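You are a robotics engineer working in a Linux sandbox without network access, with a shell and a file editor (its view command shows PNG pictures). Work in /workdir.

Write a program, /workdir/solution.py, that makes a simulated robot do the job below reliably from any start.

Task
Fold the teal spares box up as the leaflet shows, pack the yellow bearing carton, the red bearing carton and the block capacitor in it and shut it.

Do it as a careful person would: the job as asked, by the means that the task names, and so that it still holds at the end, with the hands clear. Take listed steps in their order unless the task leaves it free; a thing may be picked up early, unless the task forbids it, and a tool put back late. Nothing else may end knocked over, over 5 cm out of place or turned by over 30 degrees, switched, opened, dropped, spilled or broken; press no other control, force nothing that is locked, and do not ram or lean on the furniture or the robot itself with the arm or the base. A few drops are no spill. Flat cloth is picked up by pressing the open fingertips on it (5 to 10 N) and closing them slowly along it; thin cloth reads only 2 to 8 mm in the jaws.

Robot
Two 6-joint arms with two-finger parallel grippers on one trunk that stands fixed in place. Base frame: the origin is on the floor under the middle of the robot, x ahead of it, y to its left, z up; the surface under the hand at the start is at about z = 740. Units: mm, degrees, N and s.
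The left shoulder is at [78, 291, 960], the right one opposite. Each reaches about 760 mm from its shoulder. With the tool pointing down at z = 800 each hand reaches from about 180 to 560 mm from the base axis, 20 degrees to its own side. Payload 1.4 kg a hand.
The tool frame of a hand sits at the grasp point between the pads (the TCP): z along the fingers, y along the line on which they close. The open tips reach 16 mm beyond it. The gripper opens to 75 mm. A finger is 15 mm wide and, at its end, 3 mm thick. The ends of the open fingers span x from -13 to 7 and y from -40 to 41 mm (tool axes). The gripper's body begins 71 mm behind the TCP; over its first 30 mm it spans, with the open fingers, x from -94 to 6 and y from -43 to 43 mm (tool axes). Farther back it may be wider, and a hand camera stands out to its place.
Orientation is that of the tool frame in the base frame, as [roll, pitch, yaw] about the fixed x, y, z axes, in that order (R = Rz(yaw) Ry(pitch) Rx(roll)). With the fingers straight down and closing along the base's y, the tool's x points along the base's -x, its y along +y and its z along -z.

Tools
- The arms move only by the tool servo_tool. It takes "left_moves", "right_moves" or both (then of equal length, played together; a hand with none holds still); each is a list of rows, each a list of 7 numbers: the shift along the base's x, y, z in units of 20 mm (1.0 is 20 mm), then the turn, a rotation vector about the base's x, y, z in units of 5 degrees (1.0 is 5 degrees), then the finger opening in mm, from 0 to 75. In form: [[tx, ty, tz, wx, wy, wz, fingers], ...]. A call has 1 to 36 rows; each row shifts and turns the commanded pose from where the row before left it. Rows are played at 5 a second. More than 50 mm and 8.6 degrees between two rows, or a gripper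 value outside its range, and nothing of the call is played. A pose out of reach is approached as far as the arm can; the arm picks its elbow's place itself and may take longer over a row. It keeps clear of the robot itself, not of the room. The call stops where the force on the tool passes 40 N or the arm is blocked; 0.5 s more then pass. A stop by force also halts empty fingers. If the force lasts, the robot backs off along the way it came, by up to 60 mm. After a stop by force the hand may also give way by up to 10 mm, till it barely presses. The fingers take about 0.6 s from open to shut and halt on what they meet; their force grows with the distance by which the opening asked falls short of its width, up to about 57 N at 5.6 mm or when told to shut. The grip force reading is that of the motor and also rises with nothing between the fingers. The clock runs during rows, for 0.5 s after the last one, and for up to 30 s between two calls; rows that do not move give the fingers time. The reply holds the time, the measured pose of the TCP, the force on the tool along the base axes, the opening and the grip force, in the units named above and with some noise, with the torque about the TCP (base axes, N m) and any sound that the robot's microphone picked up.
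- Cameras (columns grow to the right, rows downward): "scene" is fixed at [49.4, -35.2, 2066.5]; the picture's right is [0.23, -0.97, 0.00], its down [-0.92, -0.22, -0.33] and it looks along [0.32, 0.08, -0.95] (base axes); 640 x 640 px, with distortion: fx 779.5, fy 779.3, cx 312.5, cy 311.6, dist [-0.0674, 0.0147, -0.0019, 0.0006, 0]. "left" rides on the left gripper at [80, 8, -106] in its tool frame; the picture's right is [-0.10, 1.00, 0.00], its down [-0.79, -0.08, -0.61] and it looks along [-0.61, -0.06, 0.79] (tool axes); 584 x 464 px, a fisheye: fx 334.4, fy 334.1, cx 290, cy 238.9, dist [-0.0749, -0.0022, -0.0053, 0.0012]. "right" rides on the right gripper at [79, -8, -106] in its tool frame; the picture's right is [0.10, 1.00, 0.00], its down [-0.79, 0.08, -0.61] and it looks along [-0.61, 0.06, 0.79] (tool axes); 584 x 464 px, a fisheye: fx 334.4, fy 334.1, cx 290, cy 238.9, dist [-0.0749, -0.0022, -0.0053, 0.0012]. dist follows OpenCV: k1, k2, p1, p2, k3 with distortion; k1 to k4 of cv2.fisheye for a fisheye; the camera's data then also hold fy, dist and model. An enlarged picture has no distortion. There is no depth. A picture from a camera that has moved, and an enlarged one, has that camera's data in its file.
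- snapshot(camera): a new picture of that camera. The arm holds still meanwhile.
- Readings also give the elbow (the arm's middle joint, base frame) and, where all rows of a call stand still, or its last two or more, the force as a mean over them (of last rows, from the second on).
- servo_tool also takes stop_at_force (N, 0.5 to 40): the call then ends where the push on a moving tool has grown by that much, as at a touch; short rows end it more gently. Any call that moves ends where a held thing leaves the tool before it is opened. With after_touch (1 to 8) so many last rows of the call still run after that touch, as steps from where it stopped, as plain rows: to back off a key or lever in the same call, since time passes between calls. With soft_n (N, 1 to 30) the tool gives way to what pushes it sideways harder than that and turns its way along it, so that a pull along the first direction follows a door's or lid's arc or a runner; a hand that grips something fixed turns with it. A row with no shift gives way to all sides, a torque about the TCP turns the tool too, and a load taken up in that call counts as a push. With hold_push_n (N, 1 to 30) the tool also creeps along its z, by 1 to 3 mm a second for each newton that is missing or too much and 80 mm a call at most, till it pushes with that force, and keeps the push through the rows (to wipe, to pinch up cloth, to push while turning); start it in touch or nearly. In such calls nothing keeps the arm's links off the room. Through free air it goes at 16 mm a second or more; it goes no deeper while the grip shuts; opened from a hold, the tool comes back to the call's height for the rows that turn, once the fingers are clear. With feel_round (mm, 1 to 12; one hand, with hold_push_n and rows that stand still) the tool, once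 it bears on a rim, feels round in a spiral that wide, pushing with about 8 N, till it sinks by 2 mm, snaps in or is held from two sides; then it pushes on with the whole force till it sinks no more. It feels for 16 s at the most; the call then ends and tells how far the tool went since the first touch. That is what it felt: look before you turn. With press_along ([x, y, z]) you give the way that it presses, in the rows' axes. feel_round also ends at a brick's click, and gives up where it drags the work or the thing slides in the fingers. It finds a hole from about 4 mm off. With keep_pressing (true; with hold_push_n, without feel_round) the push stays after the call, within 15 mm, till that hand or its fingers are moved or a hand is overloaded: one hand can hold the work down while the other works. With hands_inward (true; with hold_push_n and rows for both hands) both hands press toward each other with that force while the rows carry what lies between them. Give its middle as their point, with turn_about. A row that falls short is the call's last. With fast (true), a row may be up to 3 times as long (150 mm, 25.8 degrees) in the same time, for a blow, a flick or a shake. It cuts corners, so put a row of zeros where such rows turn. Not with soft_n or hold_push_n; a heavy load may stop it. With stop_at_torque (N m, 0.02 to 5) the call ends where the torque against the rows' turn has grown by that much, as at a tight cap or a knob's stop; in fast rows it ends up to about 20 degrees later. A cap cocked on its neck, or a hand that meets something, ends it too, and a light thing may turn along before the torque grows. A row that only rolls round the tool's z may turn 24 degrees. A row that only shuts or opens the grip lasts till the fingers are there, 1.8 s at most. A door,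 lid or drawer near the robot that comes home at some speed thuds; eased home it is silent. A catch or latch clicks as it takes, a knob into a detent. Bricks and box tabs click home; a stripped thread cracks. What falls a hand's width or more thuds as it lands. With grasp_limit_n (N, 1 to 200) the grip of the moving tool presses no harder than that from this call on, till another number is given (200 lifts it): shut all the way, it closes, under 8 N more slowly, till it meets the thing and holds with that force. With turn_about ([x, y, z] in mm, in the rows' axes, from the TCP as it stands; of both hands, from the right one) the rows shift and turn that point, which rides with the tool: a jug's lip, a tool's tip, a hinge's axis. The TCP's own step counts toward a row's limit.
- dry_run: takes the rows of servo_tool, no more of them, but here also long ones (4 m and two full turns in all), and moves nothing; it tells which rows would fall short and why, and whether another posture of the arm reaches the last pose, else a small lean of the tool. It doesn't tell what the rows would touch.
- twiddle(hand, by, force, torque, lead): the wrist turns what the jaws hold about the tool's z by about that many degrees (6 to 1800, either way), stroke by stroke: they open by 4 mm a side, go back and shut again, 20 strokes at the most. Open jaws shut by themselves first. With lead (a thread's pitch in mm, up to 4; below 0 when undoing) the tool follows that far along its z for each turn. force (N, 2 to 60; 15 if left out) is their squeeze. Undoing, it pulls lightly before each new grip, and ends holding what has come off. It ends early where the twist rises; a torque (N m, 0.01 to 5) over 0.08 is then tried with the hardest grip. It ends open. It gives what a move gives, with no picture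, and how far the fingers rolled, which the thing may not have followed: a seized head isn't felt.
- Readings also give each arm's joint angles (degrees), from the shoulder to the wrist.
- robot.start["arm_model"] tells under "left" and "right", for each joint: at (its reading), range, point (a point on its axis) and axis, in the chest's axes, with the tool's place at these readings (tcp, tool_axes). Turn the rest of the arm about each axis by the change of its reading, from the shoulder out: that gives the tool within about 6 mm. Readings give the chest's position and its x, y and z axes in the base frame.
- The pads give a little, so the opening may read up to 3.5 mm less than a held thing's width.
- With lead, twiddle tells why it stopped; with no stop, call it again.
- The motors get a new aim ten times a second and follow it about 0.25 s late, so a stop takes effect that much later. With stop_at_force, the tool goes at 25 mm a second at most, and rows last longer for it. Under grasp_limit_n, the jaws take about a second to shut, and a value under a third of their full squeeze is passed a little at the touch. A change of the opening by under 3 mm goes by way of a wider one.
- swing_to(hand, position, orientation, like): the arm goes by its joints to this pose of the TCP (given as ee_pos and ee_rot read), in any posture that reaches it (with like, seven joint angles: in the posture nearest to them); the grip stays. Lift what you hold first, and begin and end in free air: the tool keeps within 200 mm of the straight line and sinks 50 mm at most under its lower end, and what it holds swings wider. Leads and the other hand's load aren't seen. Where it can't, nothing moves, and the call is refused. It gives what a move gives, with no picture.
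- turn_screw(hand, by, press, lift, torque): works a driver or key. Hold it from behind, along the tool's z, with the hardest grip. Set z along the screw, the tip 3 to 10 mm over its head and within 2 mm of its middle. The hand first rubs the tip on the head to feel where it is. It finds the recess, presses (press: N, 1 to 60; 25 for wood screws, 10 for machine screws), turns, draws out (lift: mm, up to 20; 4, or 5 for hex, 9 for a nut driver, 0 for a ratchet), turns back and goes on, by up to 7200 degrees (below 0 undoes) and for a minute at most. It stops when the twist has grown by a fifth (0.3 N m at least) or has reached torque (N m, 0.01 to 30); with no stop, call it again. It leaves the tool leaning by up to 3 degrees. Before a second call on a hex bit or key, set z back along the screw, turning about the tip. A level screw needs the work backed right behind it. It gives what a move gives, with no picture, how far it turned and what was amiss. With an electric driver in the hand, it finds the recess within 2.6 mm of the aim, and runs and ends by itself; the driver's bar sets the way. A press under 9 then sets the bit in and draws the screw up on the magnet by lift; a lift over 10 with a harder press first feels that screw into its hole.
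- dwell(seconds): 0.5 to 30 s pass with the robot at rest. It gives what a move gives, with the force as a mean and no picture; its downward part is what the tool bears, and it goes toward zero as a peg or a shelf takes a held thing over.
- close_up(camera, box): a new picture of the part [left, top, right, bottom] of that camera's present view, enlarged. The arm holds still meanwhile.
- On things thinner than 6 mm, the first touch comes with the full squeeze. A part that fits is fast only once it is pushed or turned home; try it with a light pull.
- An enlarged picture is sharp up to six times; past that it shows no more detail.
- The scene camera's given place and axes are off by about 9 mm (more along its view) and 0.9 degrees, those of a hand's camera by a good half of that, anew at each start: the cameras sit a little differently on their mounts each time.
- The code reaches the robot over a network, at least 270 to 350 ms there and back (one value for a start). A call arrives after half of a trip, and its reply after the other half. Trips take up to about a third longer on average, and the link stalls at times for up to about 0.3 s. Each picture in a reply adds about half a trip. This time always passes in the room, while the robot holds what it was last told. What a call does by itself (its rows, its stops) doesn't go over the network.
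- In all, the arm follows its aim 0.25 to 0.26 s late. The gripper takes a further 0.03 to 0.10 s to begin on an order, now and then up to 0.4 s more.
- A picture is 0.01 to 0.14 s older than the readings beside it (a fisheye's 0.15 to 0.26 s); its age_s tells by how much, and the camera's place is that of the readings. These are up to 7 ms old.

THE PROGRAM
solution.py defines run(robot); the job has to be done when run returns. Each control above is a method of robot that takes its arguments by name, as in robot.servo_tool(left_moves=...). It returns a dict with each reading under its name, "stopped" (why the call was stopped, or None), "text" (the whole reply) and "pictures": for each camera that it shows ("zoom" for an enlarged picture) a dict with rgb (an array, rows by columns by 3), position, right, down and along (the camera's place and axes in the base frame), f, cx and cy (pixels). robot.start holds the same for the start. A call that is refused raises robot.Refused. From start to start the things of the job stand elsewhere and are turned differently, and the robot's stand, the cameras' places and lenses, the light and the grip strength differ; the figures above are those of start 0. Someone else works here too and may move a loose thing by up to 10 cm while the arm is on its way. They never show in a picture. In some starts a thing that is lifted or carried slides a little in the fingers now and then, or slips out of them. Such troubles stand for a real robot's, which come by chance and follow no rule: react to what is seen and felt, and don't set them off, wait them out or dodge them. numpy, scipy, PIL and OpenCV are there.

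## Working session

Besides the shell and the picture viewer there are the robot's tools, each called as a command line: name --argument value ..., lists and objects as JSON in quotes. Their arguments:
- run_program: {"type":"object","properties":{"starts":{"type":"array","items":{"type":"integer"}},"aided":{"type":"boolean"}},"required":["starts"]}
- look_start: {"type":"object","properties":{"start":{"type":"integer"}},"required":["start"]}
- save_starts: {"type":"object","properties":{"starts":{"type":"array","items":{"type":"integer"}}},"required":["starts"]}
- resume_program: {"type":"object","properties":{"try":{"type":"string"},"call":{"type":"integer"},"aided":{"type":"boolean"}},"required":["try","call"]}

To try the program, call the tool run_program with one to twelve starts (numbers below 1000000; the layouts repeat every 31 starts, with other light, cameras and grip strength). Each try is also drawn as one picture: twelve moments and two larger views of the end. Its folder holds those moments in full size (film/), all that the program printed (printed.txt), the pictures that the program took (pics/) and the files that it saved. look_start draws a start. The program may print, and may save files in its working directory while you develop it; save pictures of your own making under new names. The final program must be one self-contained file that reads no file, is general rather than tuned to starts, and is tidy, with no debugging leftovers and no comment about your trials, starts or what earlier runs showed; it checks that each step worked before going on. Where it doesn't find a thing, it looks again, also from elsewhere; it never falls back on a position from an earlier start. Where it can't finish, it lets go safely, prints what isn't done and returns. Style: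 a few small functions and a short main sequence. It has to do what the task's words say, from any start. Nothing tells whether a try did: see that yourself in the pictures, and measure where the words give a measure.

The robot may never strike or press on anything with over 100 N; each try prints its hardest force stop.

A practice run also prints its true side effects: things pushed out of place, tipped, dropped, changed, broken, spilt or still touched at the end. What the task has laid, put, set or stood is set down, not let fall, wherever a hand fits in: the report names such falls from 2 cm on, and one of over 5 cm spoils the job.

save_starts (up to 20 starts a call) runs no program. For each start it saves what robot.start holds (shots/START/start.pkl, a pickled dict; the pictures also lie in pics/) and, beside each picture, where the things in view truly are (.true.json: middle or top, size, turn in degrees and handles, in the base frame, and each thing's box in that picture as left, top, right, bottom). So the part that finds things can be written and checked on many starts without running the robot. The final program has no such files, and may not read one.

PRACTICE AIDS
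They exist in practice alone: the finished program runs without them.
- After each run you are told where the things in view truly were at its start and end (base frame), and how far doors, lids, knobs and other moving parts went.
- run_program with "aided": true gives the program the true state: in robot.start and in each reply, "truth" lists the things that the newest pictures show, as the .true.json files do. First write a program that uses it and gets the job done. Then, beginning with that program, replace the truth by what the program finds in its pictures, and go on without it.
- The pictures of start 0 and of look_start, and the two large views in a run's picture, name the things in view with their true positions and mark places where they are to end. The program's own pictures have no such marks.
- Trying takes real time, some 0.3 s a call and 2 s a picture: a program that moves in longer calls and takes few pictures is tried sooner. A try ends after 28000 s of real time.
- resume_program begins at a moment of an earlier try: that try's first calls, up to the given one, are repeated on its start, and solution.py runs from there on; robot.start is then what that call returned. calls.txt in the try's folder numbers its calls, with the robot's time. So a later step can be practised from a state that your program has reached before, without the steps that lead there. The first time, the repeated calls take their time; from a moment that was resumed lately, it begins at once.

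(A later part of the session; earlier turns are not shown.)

```bash
cd /workdir; cat src/c_cell.py
```

```text
# ---------------------------------------------------------------- moving and looking

CRUISE = TABLE + 85
HOMES = {"left": Way(aim((330, 290, CRUISE + 60), 180), OPEN), "right": Way(aim((330, -290, CRUISE + 60), 180), OPEN)}


def other_hand(hand):
    return HANDS[hand == "left"]


def leaflet_gap(points, free=0.0):
    """How far points are from the corner of the table where the leaflet stands; up to x = free it is known not to."""
    return np.maximum(max(free, 570) + 0.3 * (points[..., 2] - TABLE) - points[..., 0], -30 - points[..., 1])


def comfort(hand, poses, free=0.0):
    """How far, in about mm, an arm stays from its joints' limits, the trunk, the wall and the leaflet at each pose."""
    points = balls(hand, solve(hand, np.asarray(poses)))
    gaps = np.min([np.maximum(points[..., 0] - 165, points[..., 2] - 885), 550 - points[..., 1], leaflet_gap(points, free)], 0)
    return np.minimum(2 * joint_margins(hand, poses), (gaps - BALLS[:, 4]).min(-1))


def route(hand, start, end, height):
    """Way points from one free pose to another, above a height where they lie apart."""
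    if np.linalg.norm((end.pose - start.pose)[:2, 3]) < 12 and np.linalg.norm(turn_between(start.pose, end.pose)) < 12:
        return line(start, end, 25)
    first, last = (shift(UP * max(height - way.pose[2, 3], 0)) @ way.pose for way in (start, end))
    joints = solve(hand, np.array([first, last]), 17)
    count = int(max(np.linalg.norm((last - first)[:3, 3]) / 40, np.linalg.norm(np.ptp(joints, axis=0)[3:]) / 8)) + 1
    ways = [Way(first, start.width)]
    for share in np.arange(1, count + 1) / count:
        pose = chain(hand, joints[0] + share * (joints[1] - joints[0]))[6]
        pose[:3, 3] = blend(first, last, share)[:3, 3]
        ways.append(Way(pose, end.width))
    return line(start, ways[0], 25) + ways[1:] + line(ways[-1], end, 20)


def side_by_side(routes):
    """The way points of the hands as pairs; a hand that is done waits."""
    length = max(map(len, routes.values()))
    return [{hand: ways[min(step, len(ways) - 1)] for hand, ways in routes.items()} for step in range(length)]


class Cell:
    """The robot and what it knows of the box."""

    def __init__(self, robot):
        self.robot = robot
        self.arms = {hand: Arm(hand, robot.start) for hand in HANDS}
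        self.box = Tracker(self.arms)
        self.cruise = CRUISE
        self.holder = None
        self.items = {}
        self.clicks = 0

    def play(self, routes, grip=200):
        """Play the hands' way points together."""
        rows = {hand: [] for hand in routes}
        for ways in side_by_side(routes):
            parts = {hand: self.arms[hand].rows(way) for hand, way in ways.items()}
            for hand, part in parts.items():
                rows[hand] += part + [[0] * 6 + part[0][6:]] * (max(map(len, parts.values())) - len(part))
        for first in range(0, max(map(len, rows.values())), 36):
            moves = {hand + "_moves": part[first:first + 36] for hand, part in rows.items()}
            reply = self.robot.servo_tool(**moves, grasp_limit_n=grip)
            for arm in self.arms.values():
                arm.read(reply)
            self.robot.played(self, routes, first + 36 >= max(map(len, rows.values())))  #dbg
            self.clicks += reply["text"].count("click")
            if reply["stopped"]:
                for arm in self.arms.values():
                    arm.restart()
                raise Trouble("a move was stopped: " + reply["stopped"])
            for hand in routes:
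                if f"{hand} hand out of reach" in reply["text"]:
                    self.arms[hand].adrift = True
                    raise Trouble(f"the {hand} hand could not get where it should")

    def move(self, plans, step=6.0, wait=0, grip=200):
        """Move hands in step through way points, by so many mm a row; a holding hand leans against the other's push."""
        if self.holder and self.holder not in plans:
            hold, (ways,) = self.arms[self.holder].way, plans.values()
            plans = {**plans, self.holder: [hold._replace(push=np.r_[-way.push[:2] / 2, hold.push[2:]]) for way in ways]}
        routes = {hand: [self.arms[hand].way] for hand in plans}
        for goals in side_by_side(plans):
            count = max(steps_between(routes[hand][-1], goal, step) for hand, goal in goals.items())
            for hand, goal in goals.items():
                routes[hand] += between(routes[hand][-1], goal, count)
        self.play({hand: ways[1:] + ways[-1:] * wait for hand, ways in routes.items()}, grip)

    def settle(self, arm):
        """In free air, make the robot's command a known one again by naming it outright."""
        arm.restart()
        angles = Rotation.from_matrix(arm.command[:3, :3]).as_euler("xyz", degrees=True)
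        arm.read(self.robot.swing_to(hand=arm.name, position=arm.command[:3, 3].tolist(), orientation=angles.tolist()))
        arm.adrift = False

    def room(self, stages):
        """The routes for stages of goals, and how near the arms come to each other on them."""
        now = {hand: arm.way for hand, arm in self.arms.items()}
        plans, passed = [], []
        for goals in stages:
            plans.append({hand: route(hand, now[hand], goal, self.cruise) for hand, goal in goals.items()})
            for ways in side_by_side(plans[-1]):
                now.update(ways)
                passed.append([solve(hand, now[hand].pose) for hand in HANDS])
        return clearance(*np.moveaxis(passed, 1, 0)).min(), plans

    def travel(self, grip=200, **goals):
        """Take free hands to poses in free air, together or in turn, as keeps the arms apart."""
        for hand in goals:
            if self.arms[hand].adrift:
                self.settle(self.arms[hand])
        turns = [{hand: goal} for hand, goal in goals.items()]
        choices = [[goals], turns, turns[::-1]]
        if len(goals) == 2:
            choices += [[{hand: HOMES[hand]}] + order for hand, order in zip(goals, (turns[::-1], turns))]
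        options = []
        for stages in choices:
            options.append(self.room(stages))
            if options[-1][0] > 22:
                break
        for routes in max(options, key=lambda option: option[0])[1]:
            self.play({hand: ways + ways[-1:] for hand, ways in routes.items()}, grip)

    def send(self, hand, goal):
        """Take one hand to a pose and the other out of its way."""
        self.travel(**{hand: goal, other_hand(hand): HOMES[other_hand(hand)]})

    def way(self, pose, width, force=(0, 0, 0), finger=0.0):
        """A way point from a pose and force in the box frame, both meant for a point so far along the jaws."""
        frame = self.box.frame
        pose, force = frame @ pose, frame[:3, :3] @ force
        return Way(pose @ shift([0, -finger, 0]), width, np.r_[force, np.cross(pose[:3, 1] * finger, force)])

    def picture(self, camera):
        return View(self.robot.snapshot(camera=camera)["pictures"][camera])

    def look(self, hand, scans=()):
        """Bring the box's shape up to date from a hand's camera; scans are creases with the angles to try."""
        arm, view = self.arms[hand], self.picture(hand)
        for name, angles in scans:
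            self.box.scan(arm, view, name, angles)
        self.robot.looking(self, hand, view)  #dbg
        if not self.box.update(arm, view):
            self.robot.looked(self, hand, view, "lost")  #dbg
            before = self.box.shape[:3].copy()
            self.box.expect_place(search_box([(view, self.box.eye(arm, view))], self.box.shape, np.arange(-60, 61, 3))[1])
            if not self.box.update(arm, view, (30, 20, 10, 5, 3, 3)):
                self.box.expect_place(before)
                self.robot.looked(self, hand, view, "lost again")  #dbg
                raise Trouble("the box does not show as expected")
        self.robot.looked(self, hand, view, "")  #dbg
        return view


def raised(way, height):
    return Way(shift(UP * height) @ way.pose, way.width)


def press_down(cell, goals):
    """Lower hands gently on to what lies under them and build up their push."""
    cell.move({hand: [raised(way, 9)] for hand, way in goals.items()}, step=16)
    cell.move({hand: [raised(way, 0), way._replace(push=way.push / 6), way] for hand, way in goals.items()}, step=3.5)


def let_go(cell, hands, height):
    """Ease the hands' push off where they stand, and lift them."""
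    plans, cell.holder = {}, None
    for hand in hands:
        arm = cell.arms[hand]
        eased = raised(arm.way, 0)
        eased.pose[:2, 3] = arm.pose[:2, 3]
        plans[hand] = [eased, raised(eased, 6), raised(eased, height)]
    cell.move(plans, step=18)


def withdraw(cell):
    """Let go of whatever the hands touch, and lift them straight up."""
    cell.holder = None
    plans = {}
    for hand, arm in cell.arms.items():
        eased = Way(arm.pose, min(arm.width + 16, OPEN))
        plans[hand] = [eased, eased, eased, raised(eased, max(cell.cruise - eased.pose[2, 3], 0))]
    cell.move(plans, step=10)


def sweep(cell, hand, ways, stride):
    """Lead a hand along an arc, a stride ahead of where it has got to, and push harder when it falls behind."""
    last, done, effort = len(ways) - 1, 0, 1.0
    for _ in range(last // stride + 12):
        target = min(done + stride, last)
        middle = ways[(done + target + 1) // 2]
        push = middle.push * min(effort, 22 / np.linalg.norm(middle.push[:3]))
        cell.move({hand: [middle._replace(push=push), ways[target]._replace(push=push)]}, step=9)
        done = np.argmin([np.linalg.norm((way.pose - cell.arms[hand].pose)[:3, 3]) for way in ways])
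        cell.robot.say("   sweep", target, done, effort)  #dbg
        if done > target + 28:
            raise Trouble("a finger slipped off a panel")
        if done >= last - 3 or (done >= last - 7 and effort > 1.15):
            return
        effort = np.clip(effort + (target - done - 1) / (3 * stride), 0.8, 2.6)
    raise Trouble("a panel would not bend far enough")


def find_box(cell):
    """Find the flat blank, and learn each camera's place on its hand from the fingers seen against it."""
    views = [(View(picture), camera_pose(picture)) for picture in cell.robot.start["pictures"].values()]
    cell.box.expect_place(search_box(views, cell.box.shape, np.arange(-180, 180, 4))[1])
    for hand, arm in cell.arms.items():
        for spot in ((0, 0), (-30, 0), (30, 0), (0, 25), (0, -25)):
            point = carry(cell.box.frame, (*spot, 55))
            reach = point - SHOULDERS[hand]
            pose = aim(point, np.degrees(np.arctan2(-reach[1], -reach[0])), np.interp(np.hypot(*reach[:2]), [420, 600], [0, 28]))
            cell.send(hand, Way(pose, OPEN))
            zoom = cell.robot.close_up(camera=hand, box=[130, 95, 460, 390])["pictures"]["zoom"]
            mount = fit_mount(zoom, np.linalg.inv(arm.read_pose) @ camera_pose(zoom))
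            if mount is not None:
                break
        else:
            raise Trouble("the fingers were not seen against the blank")
        arm.mount = mount
        cell.robot.say("mount", hand, mount[:3, 3], spot)  #dbg
        view = cell.picture(hand)
        place = search_box([(view, cell.box.eye(arm, view))], cell.box.shape, np.arange(-12, 13, 3))[1]
        if not cell.box.update(arm, view, (30, 20, 10, 5, 3, 3), place):
            cell.look(hand)
        cell.robot.looked(cell, hand, view, "first")  #dbg


# ---------------------------------------------------------------- sliding the blank

PRESS_SPOTS = [(0, 0), (-45, 0), (-150, 0), (-150, 45), (-150, -45), (95, 0), (170, 0), (225, 0),
               (0, 100), (0, -100), (-95, 100), (-95, -100), (92, 100), (92, -100)]
TABLE_NEAR = 280


def slide_path(start, goal):
    goal = np.r_[goal[:2], start[2] + wrap(goal[2] - start[2])]
    return np.linspace(start, goal, int(np.linalg.norm((goal - start) * [1, 1, 2.6]) / 10) + 2)


def pressing(hand, points):
    """Poses of a hand that presses on these points, leaning toward its shoulder where they are far."""
    reach = points - SHOULDERS[hand]
    leans = np.interp(np.hypot(reach[:, 0], reach[:, 1]), [400, 520], [0, 14])
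    return np.array([aim(point, 180, 0, lean, np.degrees(np.arctan2(-y, -x)))
                     for point, lean, (x, y, _) in zip(points, leans, reach)])


def plan_stroke(box, path):
    """The pair of spots on flat panels by which two hands can take the blank farthest along a path."""
    frames = np.array([on_table(place) for place in path])
    rim = rim_in_space(panel_poses(box.shape), UP)[0]
    standing = rim[rim[:, 2] > TABLE + 15]
    spots = [spot for spot in np.c_[PRESS_SPOTS, np.full(len(PRESS_SPOTS), CARD)]
             if np.linalg.norm((standing - carry(box.frame, spot))[:, :2], axis=1).min(initial=99) > 58]
    tracks = [frames[:, :3, :3] @ spot + frames[:, :3, 3] for spot in spots]
    poses = {hand: np.array([pressing(hand, track) for track in tracks]) for hand in HANDS}
    joints = {hand: solve(hand, poses[hand]) for hand in HANDS}
    usable = {hand: (joint_margins(hand, poses[hand]) > 10) & (np.array(tracks)[..., 0] > TABLE_NEAR) for hand in HANDS}
    best = (0, 0, None, None)
    for left, right in np.ndindex(len(spots), len(spots)):
        span = np.linalg.norm(spots[left] - spots[right])
        if span > 165 and usable["left"][left, 0] and usable["right"][right, 0]:
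            good = usable["left"][left] & usable["right"][right] & (clearance(joints["left"][left], joints["right"][right]) > 24)
            merit = min(span, 300) - abs(spots[left][1]) - abs(spots[right][1])
            best = max(best, (np.argmin(np.r_[good, False]), merit, left, right), key=lambda choice: choice[:2])
    if best[0] < 2:
        raise Trouble("the blank cannot be reached with both hands")
    return best[0], dict(zip(HANDS, (spots[best[2]], spots[best[3]])))


def slide(cell, goal, force=14.0):
    """Bring the blank to a place by pressing on it with both hands."""
    for _ in range(14):
        start = cell.box.shape[:3].copy()
        if np.linalg.norm(start[:2] - goal[:2]) < 14 and abs(wrap(start[2] - goal[2])) < 5:
            return
        beyond = goal + [0, 0, np.clip(0.6 * wrap(goal[2] - start[2]), -14, 14)]
        count, spots = plan_stroke(cell.box, slide_path(start, beyond))
        cell.travel(**{hand: Way(shift(UP * 40) @ pressing(hand, carry(cell.box.frame, [spot]))[0], 0)
                       for hand, spot in spots.items()})
        for hand in HANDS:
            cell.look(hand)
        if np.linalg.norm(cell.box.shape[:2] - start[:2]) > 25:
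            continue
        path = slide_path(cell.box.shape[:3], beyond)[:count + 1]
        landing, stroke = {}, {}
        for hand, spot in spots.items():
            track = np.array([carry(on_table(place), spot) for place in path])
            poses, ahead = pressing(hand, track), np.gradient(track, axis=0)
            pushes = force * (0.62 * ahead / np.linalg.norm(ahead, axis=1)[:, None] - UP)
            landing[hand] = Way(poses[0], 0, np.r_[-force * UP, 0, 0, 0])
            stroke[hand] = [Way(pose, 0, np.r_[push, 0, 0, 0]) for pose, push in zip(poses, pushes)]
            stroke[hand] += stroke[hand][-1:] + [landing[hand]._replace(pose=poses[-1])]
        press_down(cell, landing)
        cell.play(stroke)
        let_go(cell, HANDS, 40)
        cell.box.expect_place(path[-1])
        cell.look("left")
    raise Trouble("the blank could not be slid to its place")
```

```bash
cd /workdir; cat src/d_fold.py
```

```text
# ---------------------------------------------------------------- folding

def crease_moment(angle):
    """N mm for each mm of a crease's length, while it is bent for the first time."""
    return np.interp(angle, [0, 10, 28, 60, 90, 180], [0, 1.1, 2.05, 1.65, 1.3, 1.15])


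def along_and_normal(angle):
    return heading(angle)[:2], heading(angle + 90)[:2]


class Section:
    """A hand that works across one crease, in the upright plane through a point of it."""

    def __init__(self, cell, name, hand, camera, pitch=0):
        self.cell, self.name, self.hand = cell, name, hand
        panel = PANELS[name]
        self.camera, self.pitch, self.out = panel.out + camera, pitch, panel.out
        self.hinge = np.array([*panel.hinge, 6.3 * abs(np.sin(np.radians(pitch)))])
        self.outer = np.sign(aim((0, 0, 0), self.camera)[:3, 1] @ heading(self.out))
        outline = np.array(panel.outline) - panel.hinge
        self.length = 46.5 if name == "inner wall" else (outline @ heading(self.out)[:2]).max()
        self.span = np.ptp(outline @ heading(self.out + 90)[:2])

    def finger(self, side, spot, lean, width, force=(0, 0), opening=None):
        """The way point with the outer (1) or inner (-1) finger's end at a spot (outward, up), leaning outward."""
        plane = np.stack([heading(self.out), UP], 1)
        pose = aim(self.hinge + plane @ spot, self.camera, self.pitch, lean, self.out)
        return self.cell.way(pose, width if opening is None else opening, plane @ force, side * self.outer * width / 2)

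    def poker(self, spot, force=(0, 0)):
        """The way point with the shut fingers' end at a spot."""
        return self.finger(0, spot, 4, 0, force)

    def pushing(self, angle, share=1.0):
        """The way point that bends the panel at an angle: on its edge up to upright, then on its back."""
        along, normal = along_and_normal(angle)
        on_back = np.interp(angle, [75, 100], [0, 1])
        radius = self.length - 11 * on_back
        spot = CARD / 2 * ([0, 1] - normal) + radius * along + (1 - on_back) * np.array([3.5, -5]) - 2.5 * on_back * normal
        dip = np.interp(angle, [8, 20, 30, 60, 100, 180], [-8, 0, 6, 10, 14, 85])
        force = crease_moment(max(angle, 22)) * self.span / radius / np.sin(np.radians(max(angle, 22) - dip))
        return self.poker(spot, -share * force * heading(dip)[:2])

    def move(self, ways, **how):
        self.cell.move({self.hand: ways}, **how)


def nip(cell, *job, lean=18):
    """Press the blank down with one finger and lift a panel's edge with the other, till it stays a little raised."""
    work = Section(cell, *job)
    width = min(work.length + 27, OPEN)
    level = np.degrees(CARD / width)
    cell.send(work.hand, work.finger(-1, (-22, 62), level, width))
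    cell.look(work.hand)
    landing = work.finger(-1, (-22, CARD), level, width)._replace(push=np.r_[-18 * UP, 0, 0, 0])
    press_down(cell, {work.hand: landing})
    felt = cell.arms[work.hand].pose @ np.linalg.inv(landing.pose)
    cell.robot.say("   felt", (cell.arms[work.hand].pose - landing.pose)[:3, 3], np.linalg.inv(cell.box.frame)[:3, :3] @ turn_between(landing.pose, cell.arms[work.hand].pose))  #dbg

    def pinching(angle, force, opening, both=0.0):
        way = work.finger(-1, (-22, CARD), angle, work.length + 21.5 + angle / 9, force, opening)
        return Way(felt @ way.pose @ turn([0, min(angle + 18, 0) * 0.6, 0]), opening, way.push - np.r_[both * UP, 0, 0, 0])

    work.move([landing._replace(pose=felt @ landing.pose, push=pinching(level, (0, -18), 0, 5).push)])
    work.move([pinching(level, (-1, -18), 0, 5)], wait=4, grip=8)
    work.move([pinching(level, (-4, -20), 0, 5)] + [pinching(angle, (-6, -25), 0) for angle in np.arange(-4, -lean - 1, -7)], grip=15)
    work.move([pinching(-lean, (0, -force), OPEN) for force in (15, 5, 1)]
              + [work.finger(-1, (-22, 55), -8, work.length + 20, opening=OPEN)], step=13)
    cell.box.expect_angle(work.name, 11, 3)


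def holding(cell, hold, force=0.0):
    spot, *posture = hold
    return cell.way(aim((*spot, CARD), *posture), 0, (0, 0, -force))


def take_hold(cell, hand, start, hold, force):
    """Bring one hand to the start of its work, and hold the blank down with the other."""
    other = other_hand(hand)
    cell.travel(**{hand: start, other: raised(holding(cell, hold), 62)})
    cell.look(other)
    press_down(cell, {other: holding(cell, hold, force)})
    cell.holder = other
    cell.look(hand)


def raise_flap(cell, job, hold, goal, seconds=0, force=7.5):
    """Push a raised edge toward its crease till the panel stands, then bend it far over so that it stays up."""
    work = Section(cell, *job)
    take_hold(cell, work.hand, work.poker((work.length + 11, 62)), hold, 20)
    press_down(cell, {work.hand: work.poker((work.length + 11, 0), (0, -2))})
    work.move([work.poker((work.length + 3, 0.5), (-force, -1.5)) for force in (0.5, 3, 6)]
              + [work.pushing(angle) for angle in (8, 8, 12, 16, 20)], step=3)
    sweep(cell, work.hand, [work.pushing(angle) for angle in np.r_[20:70, 70:goal + 1:1.5]], 11)
    work.move([work.pushing(goal, force / np.linalg.norm(work.pushing(goal).push[:3]))], wait=5 * seconds)
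    work.move([work.pushing(angle, 0.3) for angle in np.linspace(goal, 100, 6)]
              + [work.pushing(100, 0), work.poker((22, 40)), work.poker((25, 70))], step=11)
    cell.box.expect_angle(work.name, 0.2 * goal + 56 + seconds / 3, 5)
    for name, panel in PANELS.items():
        if panel.parent == work.name:
            cell.box.expect_angle(name, -5, 5)
    let_go(cell, [cell.holder], 62)


def turn_ear(cell, name, hand, flip, hold, start=30, goal=156, seconds=6):
    """Clamp an ear from above and turn it in, far past square."""
    panel = PANELS[name]
    sense = -np.sign(panel.hinge[0] * panel.hinge[1])
    corner = np.array([panel.hinge[0], 76.5 * np.sign(panel.hinge[1]), 0])

    def clamping(angle, width, rise=0.0):
        toward = panel.out + sense * angle
        return cell.way(aim(corner + 43 * heading(toward) + (30 + rise) * UP, toward + flip), width)

    def astride(rise):
        flat = corner + 43 * heading(panel.out) + (0, 38 * np.sign(panel.hinge[1]), CARD / 2)
        ear = carry(panel_poses(cell.box.shape)[NAMES.index(name)], flat)
        way = clamping(start, 54, rise)
        across = way.pose[:3, 1]
        return way._replace(pose=shift(across * (across @ (ear - way.pose[:3, 3]))) @ way.pose)

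    take_hold(cell, hand, astride(45), hold, 10)
    cell.move({hand: [astride(22), astride(0)]}, step=9, wait=1)
    cell.move({hand: [clamping(start, 0)]}, wait=3, grip=30)
    cell.move({hand: [clamping(angle, 0, 1.5) for angle in np.linspace(start, goal, 24)]}, wait=5 * seconds, grip=30)
    cell.robot.say("ear max")  #dbg
    cell.move({hand: [clamping(angle, 0) for angle in np.linspace(goal, 88, 10)]}, grip=30)
    cell.move({hand: [clamping(88, 30), clamping(88, 30), clamping(88, 30, 45)]}, step=14)
    cell.box.expect_angle(name, 85)
    let_go(cell, [cell.holder], 62)


def drag(cell, goal):
    """Clamp a standing side from above and take the box by it to a place."""
    def ease(work):
        held = np.linalg.inv(cell.box.frame) @ work.finger(0, (0, 26), 0, 0).pose
        poses = [on_table(place) @ held for place in slide_path(cell.box.shape[:3], goal)]
        return min(comfort(work.hand, poses).min(), 45) - abs(work.pitch) / 4

    work = max((Section(cell, f"{side} side", hand, camera, pitch) for side in HANDS if cell.box.angle(f"{side} side") > 60
                for hand in HANDS for camera in (90, -90) for pitch in (-20, 0, 20)), key=ease)
    cell.robot.say("drag", work.name, work.hand, work.camera - work.out, work.pitch, ease(work))  #dbg
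    cell.send(work.hand, work.finger(0, (0, 75), 0, 50))
    cell.look(work.hand)
    work.move([work.finger(0, (0, 60), 0, 50), work.finger(0, (0, 26), 0, 50)], step=12)
    work.move([work.finger(0, (0, 26), 0, 0)], wait=4, grip=45)
    held = np.linalg.inv(cell.box.frame) @ cell.arms[work.hand].way.pose
    path = slide_path(cell.box.shape[:3], goal)
    work.move([Way(on_table(place) @ held, 0) for place in path], step=14, wait=1, grip=45)
    cell.box.expect_place(path[-1])
    work.move([work.finger(0, (0, height), 0, 40) for height in (26, 26, 26, 75)], step=14)
    cell.look(work.hand)


def lifting(work, side, length, angle, lean, width, under):
    """The way point at which a leaning finger carries the end of a row of panels up about the first crease."""
    along, normal = along_and_normal(angle)
    spot = length * along + CARD / 2 * ([0, 1] - normal) - under * heading(90 - lean)[:2] + [3.5 * (side < 1), 0]
    force = crease_moment(0.75 * max(angle, 8)) * work.span / length
    return work.finger(side, spot, lean, width, force * normal - np.interp(angle, [0, 20, 50], [4, 3.5, 0]) * along)


def get_under(work, side, length, lean, width):
    press_down(work.cell, {work.hand: work.finger(side, (length + 10, 0.5), lean, width, (0, -2.5))})
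    work.move([work.finger(side, (length + 3.5 * (side < 1) - 1, 1), lean, width, force) for force in ((-1, -2), (-3.5, -1))], step=3)


def rolling(work, angle):
    """The way point at which the inner finger rolls the inner wall over the top of the front wall."""
    along, normal = along_and_normal(90 + angle)
    spot = (-3.4, 49.5) + np.interp(angle, [50, 100], [24, 33]) * along - 4.8 * normal
    force = np.interp(angle, [0, 20, 45, 100, 150], [3, 6, 9.5, 6.5, 6]) * (normal - 0.2 * along)
    return work.finger(-1, spot, np.interp(angle, [90, 150], [20, -4]), np.interp(angle, [90, 150], [45, 34]), force)


def fold_front(cell, job, hold):
    """Push the strip up and over the ears with the inner finger, then squeeze the two walls together."""
    work = Section(cell, *job)
    take_hold(cell, work.hand, work.finger(-1, (111, 62), 24, 0), hold, 22)
    get_under(work, -1, 101.5, 24, 0)
    sweep(cell, work.hand, [lifting(work, -1, 100, angle, np.interp(angle, [40, 80], [24, 20]), np.interp(angle, [45, 85], [0, 45]),
                                     np.interp(angle, [4, 60, 90], [6, 14, 25])) for angle in range(4, 91)], 12)
    sweep(cell, work.hand, [rolling(work, angle) for angle in range(0, 151)], 18)
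    work.move([work.finger(-1, (-19, 20), -14, 30, (3, -5))], wait=1)
    work.move([work.finger(0, (-1, 22), -14, 0, (0, -4))], wait=6, grip=35)
    work.move([work.finger(0, (1, 22), -22, 0, (0, -7))], wait=3, grip=20)
    work.move([work.finger(0, (-1, height), -14, 40) for height in (22, 22, 22, 75)], step=14)
    let_go(cell, [cell.holder], 62)
    for name in ("front wall", "wall top", "inner wall", "left side", "right side", "left front ear", "right front ear"):
        cell.box.expect_angle(name, 90, 1)


def shut_lid(cell, job, hold):
    work, clamp = Section(cell, *job), Section(cell, "front wall", *hold)

    def closing(angle):
        along, normal = along_and_normal(90 + angle)
        return work.finger(1, (0, 49.5) + 112 * along - 3 * normal, 18, 60, 2.5 * (normal - 0.5 * along))

    cell.travel(**{work.hand: work.finger(1, (191, 70), 18, 60), clamp.hand: clamp.finger(0, (-3.4, 75), 0, 36)})
    cell.look(clamp.hand)
    clamp.move([clamp.finger(0, (-3.4, 24), 0, 36)], step=10)
    clamp.move([clamp.finger(0, (-3.4, 24), 0, 0, (0, -4))], wait=3)
    cell.holder = clamp.hand
    cell.look(work.hand)
    get_under(work, 1, 182.5, 18, 60)
    sweep(cell, work.hand, [lifting(work, 1, 181, angle, 18, 60, np.interp(angle, [0, 25, 70], [1, 6, 18])) for angle in range(1, 91)], 10)
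    work.move([closing(angle) for angle in (0, 7, 14, 20)], step=8)
    cell.holder = None
    cell.robot.film()  #dbg
    clamp.move([clamp.finger(0, spot, 0, 36) for spot in ((-3.4, 24), (-3.4, 24), (-3.4, 24), (5, 60), (110, 70))], step=14)
    sweep(cell, work.hand, [closing(angle) for angle in range(20, 93)], 10)
```

```bash
cd /workdir; cat src/e_items.py
```

```text
# ---------------------------------------------------------------- the things to pack

# A thing's size, its place on the box's floor and a test of its colour, given as shares of the table's.
Item = namedtuple("Item", "size slot colour")
ITEMS = {
    "yellow bearing carton": Item((40, 40, 17), (-17, -30), lambda r, g, b: (b < 0.74 * r) & (g > 0.72 * r) & (r > 0.3)),
    "red bearing carton": Item((43, 43, 17), (-17, 30), lambda r, g, b: (g < 0.72 * r) & (r > 0.25)),
    "block capacitor": Item((47, 32, 20), (37, 0), lambda r, g, b: (b > 1.15 * r) & (g < 1.6 * r) & (r < 0.55))}
CUBOID = np.array(list(np.ndindex(2, 2, 2))) - [0.5, 0.5, 0]
FINE = np.stack(np.meshgrid(np.arange(150, 850, 1.5), np.arange(-580, 580, 1.5), [TABLE], indexing="ij"), -1)[:, :, 0]
# Where the left hand looks round from: x, y, height, the camera's heading and the pitch. The right one mirrors it.
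LOOKOUTS = [(330, 290, 160, 180, 0), (330, 130, 160, 160, -4), (400, 370, 160, 195, 8), (450, 190, 160, 165, 20)]
PARKING = [(x, y) for x in range(300, 571, 30) for y in range(-390, 391, 30)]
ELBOW_ROOM = 62


def centroid(outline):
    moments = cv2.moments(outline)
    return np.array([moments["m10"], moments["m01"]]) / moments["m00"]


def match_outline(blob, size, origin):
    """How well a block of a size, seen from origin, can cover a blob on the table's plane, and at what place."""
    def shadow(place):
        corners = carry(on_table(place), CUBOID * size) - origin
        return cv2.convexHull((origin + corners * (TABLE - origin[2]) / corners[:, 2:])[:, :2].astype("f4"))

    place, matches = np.r_[centroid(blob), 0], []
    for place[2] in range(0, 180, 3):
        place[:2] += centroid(blob) - centroid(shadow(place))
        common = cv2.intersectConvexConvex(blob, shadow(place))[0]
        matches.append((common / (cv2.contourArea(blob) + cv2.contourArea(shadow(place)) - common), *place))
    return max(matches)


def find_item(view, eye, item):
    """The best match (quality, x, y, heading) for a thing in a picture."""
    rgb = cv2.GaussianBlur(view.picture["rgb"].astype("f4"), (0, 0), 0.7)
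    coloured = item.colour(*np.moveaxis(rgb / np.median(rgb[view.teal < -0.08], 0), -1, 0))
    pixels = project(view.picture, eye, FINE)
    mask = cv2.morphologyEx((sample(coloured * view.lit, pixels) > 0.5).astype("u1"), cv2.MORPH_CLOSE, np.ones((5, 5)))
    mask = cv2.morphologyEx(mask, cv2.MORPH_OPEN, np.ones((3, 3)))
    blue = sample(rgb[..., 2], pixels)
    backdrop = sample((np.abs(view.teal) > 0.07) & ~coloured, pixels)
    matches = [(0, 0, 0, 0)]
    for contour in cv2.findContours(mask, cv2.RETR_LIST, cv2.CHAIN_APPROX_SIMPLE)[0]:
        hull = cv2.convexHull(contour)
        whole = (hull > 0).all() and (hull < np.subtract(mask.shape[::-1], 1)).all()
        if whole and 400 < cv2.contourArea(hull) < 3000 and min(cv2.minAreaRect(hull)[1]) > 14:
            inside = cv2.fillConvexPoly(np.zeros_like(mask), hull, 1)
            around = cv2.dilate(inside, np.ones((15, 15))) > cv2.dilate(inside, np.ones((5, 5)))
            dark, bright = np.percentile(blue[cv2.erode(inside, np.ones((7, 7))) > 0], [15, 95])
            if backdrop[around].mean() > 0.55 and mask[inside > 0].mean() > 0.55 and bright > 1.6 * dark + 10:
                matches.append(match_outline(FINE[hull[:, 0, 1], hull[:, 0, 0], :2].astype("f4"), item.size, eye[:3, 3]))
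    return max(matches)


def spot_item(cell, name, hand):
    """Bring a thing's place up to date from a hand's camera; False if it does not show."""
    view = cell.picture(hand)
    quality, *place = find_item(view, cell.box.eye(cell.arms[hand], view), ITEMS[name])
    cell.robot.say("   spot", name, hand, 100 * quality, np.array(place), cell.robot.item(name))  #dbg
    if quality > 0.7:
        cell.items[name] = np.array(place)
    return quality > 0.7


def search_item(cell, name):
    """Look round for a thing with both hands, first on the side where it was last seen."""
    on_right = cell.items.pop(name, (0, -("capacitor" in name)))[1] < 0
    for hand in HANDS[::-1] if on_right else HANDS:
        sign = 1 if hand == "left" else -1
        for x, y, height, camera, pitch in LOOKOUTS:
            cell.send(hand, Way(aim((x, sign * y, TABLE + height), sign * camera, pitch), OPEN))
            if spot_item(cell, name, hand):
                return
    raise Trouble(f"the {name} was not found")


def find_items(cell):
    views = [View(picture) for picture in cell.robot.start["pictures"].values()]
    for name, item in ITEMS.items():
        quality, *place = max(find_item(view, camera_pose(view.picture), item) for view in views)
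        if quality > 0.72:
            cell.items[name] = np.array(place)
        else:
            search_item(cell, name)


def worth(margin):
    """What a margin of comfort counts: a lack of it much, plenty of it nothing more."""
    return np.minimum(np.minimum(8 * margin - 70, margin), 30)


def gripping(point, camera, pitch):
    return aim(np.add(point, UP * (3.5 + 6.3 * np.sin(np.radians(pitch)))), camera, pitch)


def locate(cell, name, hand, grip):
    """Look for a thing from above a grip, then from higher up, where glare falls elsewhere, then everywhere."""
    for pose in (shift(UP * 62) @ grip, shift(UP * 100) @ grip @ shift([30, 30, 0])):
        cell.send(hand, Way(pose, OPEN))
        if spot_item(cell, name, hand):
            return
    search_item(cell, name)


def best_grip(cell, name, hand, pitch):
    """The merit and the pose of the best grip on a thing, for a hand at a pitch."""
    x, y, angle = cell.items[name]
    rim = rim_in_space(panel_poses(cell.box.shape), UP)[0]
    obstacles = [(point[:2], 16) for point in rim if point[2] > TABLE + 10]
    obstacles += [(place[:2], 38) for other, place in cell.items.items() if other != name]
    options = []
    for quarter in range(4):
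        grip = gripping((x, y, TABLE), angle + 90 * quarter, pitch)
        fingers = carry(grip, [(-4, 38, 0), (-4, -38, 0)])[:, :2]
        room = min((np.linalg.norm(fingers - point, axis=1).min() - size for point, size in obstacles), default=0)
        merit = worth(comfort(hand, [grip, shift(UP * 80) @ grip], x + 45).min()) + 2 * min(room, 0)
        options.append((merit + 25 * (quarter % 2) * (ITEMS[name].size[0] != ITEMS[name].size[1]), grip))
    return max(options, key=lambda option: option[0])


def pick(cell, name, hand, pitch):
    """Look at a thing from near by till it is where it was expected, then grip it."""
    for _ in range(4):
        before, grip = cell.items[name], best_grip(cell, name, hand, pitch)[1]
        locate(cell, name, hand, grip)
        merit, seen = best_grip(cell, name, hand, pitch)
        if merit < -50 and np.linalg.norm((cell.items[name] - before)[:2]) > 25:
            break
        if np.linalg.norm((seen - grip)[:3, 3]) < 18 and np.linalg.norm(turn_between(grip, seen)) < 25:
            way = Way(seen, OPEN)
            cell.move({hand: [raised(way, 50), raised(way, 26)]}, step=14)
            cell.move({hand: [way]}, wait=1)
            cell.move({hand: [way._replace(width=0)]}, wait=5, grip=30)
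            if not ITEMS[name].size[1] - 7 < cell.arms[hand].width < ITEMS[name].size[0] + 3:
                break
            return
    raise Trouble(f"the {name} was not gripped")


def set_down(cell, name, hand, drop):
    """Carry the held thing to a pose of the hand, lower it till it rests, let go and see where it lies."""
    way, width = Way(drop, 0), cell.arms[hand].width
    cell.travel(**{hand: raised(way, cell.cruise - drop[2, 3])}, grip=30)
    cell.move({hand: [raised(way, 16)]}, step=12, grip=30)
    cell.move({hand: [way, way._replace(push=np.r_[-3 * UP, 0, 0, 0])]}, step=4, wait=2, grip=30)
    cell.items[name] = np.r_[drop[:2, 3], np.degrees(np.arctan2(drop[1, 1], drop[0, 1]))]
    way = way._replace(width=width + 13)
    cell.move({hand: [way, way, way, raised(way, 25), raised(way, 62)]}, step=12)
    locate(cell, name, hand, drop)


def move_item(cell, name, drops, pitches):
    """Take a thing to the best of some drops, each a merit, a point and the camera's heading by hand."""
    options = []
    for hand in HANDS:
        for pitch in pitches:
            poses = np.array([gripping(point, cameras[hand], pitch) for _, point, cameras in drops])
            merits = worth(comfort(hand, poses)) + [merit for merit, _, _ in drops]
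            options.append((merits.max() + best_grip(cell, name, hand, pitch)[0] - pitch / 6, hand, pitch, poses[merits.argmax()]))
    merit, hand, pitch, drop = max(options, key=lambda option: option[0])
    cell.robot.say("move", name, hand, pitch, merit, drop[:3, 3])  #dbg
    pick(cell, name, hand, pitch)
    set_down(cell, name, hand, drop)


def parking_merit(cell, name, swept, point):
    """How free a point is of the blank's way and of the other things, and how well a hand reaches it."""
    room = min([np.linalg.norm(swept - point, axis=1).min()]
               + [np.linalg.norm(place[:2] - point) - 25 for other, place in cell.items.items() if other != name])
    reach = min(np.linalg.norm(shoulder[:2] - point) for shoulder in SHOULDERS.values())
    return min(room - ELBOW_ROOM, (540 - reach) / 2, 20)


def swept_by(path):
    """The points of the table that the flat blank covers along a path."""
    points = np.r_[RIM_POINTS[::2], np.pad(PRESS_SPOTS, ((0, 0), (0, 1)))]
    return np.concatenate([carry(on_table(place), points)[:, :2] for place in path[::2]])


def park(cell, name, swept):
    """Put a thing where it is out of the way and in easy reach."""
    drops = []
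    for point in PARKING:
        cameras = {hand: np.degrees(np.arctan2(*(shoulder[:2] - point)[::-1])) for hand, shoulder in SHOULDERS.items()}
        merit = 2 * parking_merit(cell, name, swept, point) - np.linalg.norm(cell.items[name][:2] - point) / 15
        drops.append((merit, (*point, TABLE), cameras))
    move_item(cell, name, drops, (0, 15, 30, 45))


def packed(cell, name):
    """Whether a thing lies in the box, clear of where the flap and the wings go."""
    corners = carry(np.linalg.inv(cell.box.frame) @ on_table(cell.items[name]), CUBOID * ITEMS[name].size)
    return -50 < corners[:, 0].min() and corners[:, 0].max() < 70 and np.abs(corners[:, 1]).max() < 68


def pack(cell, name):
    cameras = {"left": cell.box.shape[2] + 180, "right": cell.box.shape[2]}
    move_item(cell, name, [(0, carry(cell.box.frame, (*ITEMS[name].slot, CARD)), cameras)], (10, 22))
```

resume_program --try "031_start53" --call 280 --aided true

```text
start 53: the program ran to its end; ended at 764 s after 56 calls; force stops 0; side effects: none; picture: runs/032_start53/film.png
truly, at the start (base frame, mm): teal spares box middle [483.0, 2.0, 741.0], turned -157.0 degrees; bearing carton middle [335.0, 324.0, 748.0], turned 118.0 degrees; teal spares box inside top [484.0, 0.0, 743.0], turned -157.0 degrees; bearing carton middle [542.0, 443.0, 748.0], turned -41.0 degrees; block capacitor middle [280.0, -210.0, 750.0], turned 137.0 degrees; teal spares box right side middle [391.0, -38.0, 741.0], turned to -0.0 degrees (shut 90.0, open 0.0); teal spares box right back ear middle [428.0, -125.0, 741.0], turned to 0.0 degrees (shut 90.0, open 0.0); teal spares box right front ear middle [353.0, 52.0, 741.0], turned to -0.0 degrees (shut 90.0, open 0.0); teal spares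 box inner wall middle [425.0, 140.0, 741.0], turned to 0.0 degrees (shut 90.0, open 0.0); teal spares box right lid wing middle [474.0, -208.0, 741.0], turned to 0.0 degrees (shut 90.0, open 0.0); teal spares box wall top middle [435.0, 115.0, 741.0], turned to -0.0 degrees (shut 90.0, open 0.0); teal spares box back wall middle [521.0, -86.0, 741.0], turned to -0.0 degrees (shut 90.0, open 0.0); teal spares box front wall middle [446.0, 90.0, 741.0], turned to -0.0 degrees (shut 90.0, open 0.0); teal spares box lid middle [556.0, -170.0, 741.0], turned to 0.0 degrees (shut 90.0, open 0.0); teal spares box left front ear middle [538.0, 131.0, 741.0], turned to -0.0 degrees (shut 90.0, open 0.0); teal spares box left side middle [576.0, 41.0, 741.0], turned to -0.0 degrees (shut 90.0, open 0.0)
truly, at the end (base frame, mm): teal spares box middle [354.0, 90.0, 741.0], turned -174.0 degrees; bearing carton middle [325.0, 89.0, 751.0], turned 95.0 degrees; teal spares box inside top [354.0, 88.0, 743.0], turned -174.0 degrees; bearing carton middle [384.0, 94.0, 751.0], turned -175.0 degrees; block capacitor middle [239.0, -315.0, 750.0], turned 82.0 degrees; teal spares box wall top middle [346.0, 158.0, 790.0], turned to 80.2 degrees (shut 90.0, open 0.0); teal spares box front wall middle [346.0, 161.0, 766.0], turned to 89.5 degrees (shut 90.0, open 0.0); teal spares box inner wall middle [347.0, 154.0, 767.0], turned to 98.8 degrees (shut 90.0, open 0.0); teal spares box left front ear middle [394.0, 163.0, 766.0], turned to 89.6 degrees (shut 90.0, open 0.0); teal spares box right front ear middle [299.0, 153.0, 766.0], turned to 89.6 degrees (shut 90.0, open 0.0); teal spares box lid flap middle [381.0, -170.0, 759.0], turned to 65.1 degrees (shut 90.0, open 0.0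); teal spares box right lid wing middle [304.0, -106.0, 759.0], turned to 96.7 degrees (shut 90.0, open 0.0); teal spares box left side middle [430.0, 98.0, 766.0], turned to 89.1 degrees (shut 90.0, open 0.0); teal spares box right side middle [277.0, 82.0, 766.0], turned to 89.4 degrees (shut 90.0, open 0.0); teal spares box lid middle [373.0, -95.0, 741.0], turned to -0.0 degrees (shut 90.0, open 0.0); teal spares box left back ear middle [411.0, 26.0, 766.0], turned to 88.0 degrees (shut 90.0, open 0.0)
truly, parts that move: teal spares box right side turns from 90 (shut) to 0 (open) degrees: -0 at the start, -0 to 90 on the way, 89.4 at the end; teal spares box right back ear turns from 90 (shut) to 0 (open) degrees: 0 at the start, 0 to 88.3 on the way, 88.2 at the end; teal spares box right front ear turns from 90 (shut) to 0 (open) degrees: -0 at the start, -0 to 93.4 on the way, 89.6 at the end; teal spares box inner wall turns from 90 (shut) to 0 (open) degrees: 0 at the start, 0 to 110.9 on the way, 98.8 at the end; teal spares box right lid wing turns from 90 (shut) to 0 (open) degrees: 0 at the start, 0 to 172 on the way, 96.7 at the end; teal spares box wall top turns from 90 (shut) to 0 (open) degrees: -0 at the start, -0 to 97.2 on the way, 80.2 at the end; teal spares box back wall turns from 90 (shut) to 0 (open) degrees: -0 at the start, -0.4 to 0.3 on the way, 0 at the end; teal spares box front wall turns from 90 (shut) to 0 (open) degrees: -0 at the start, -0 to 90.6 on the way, 89.5 at the end
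```

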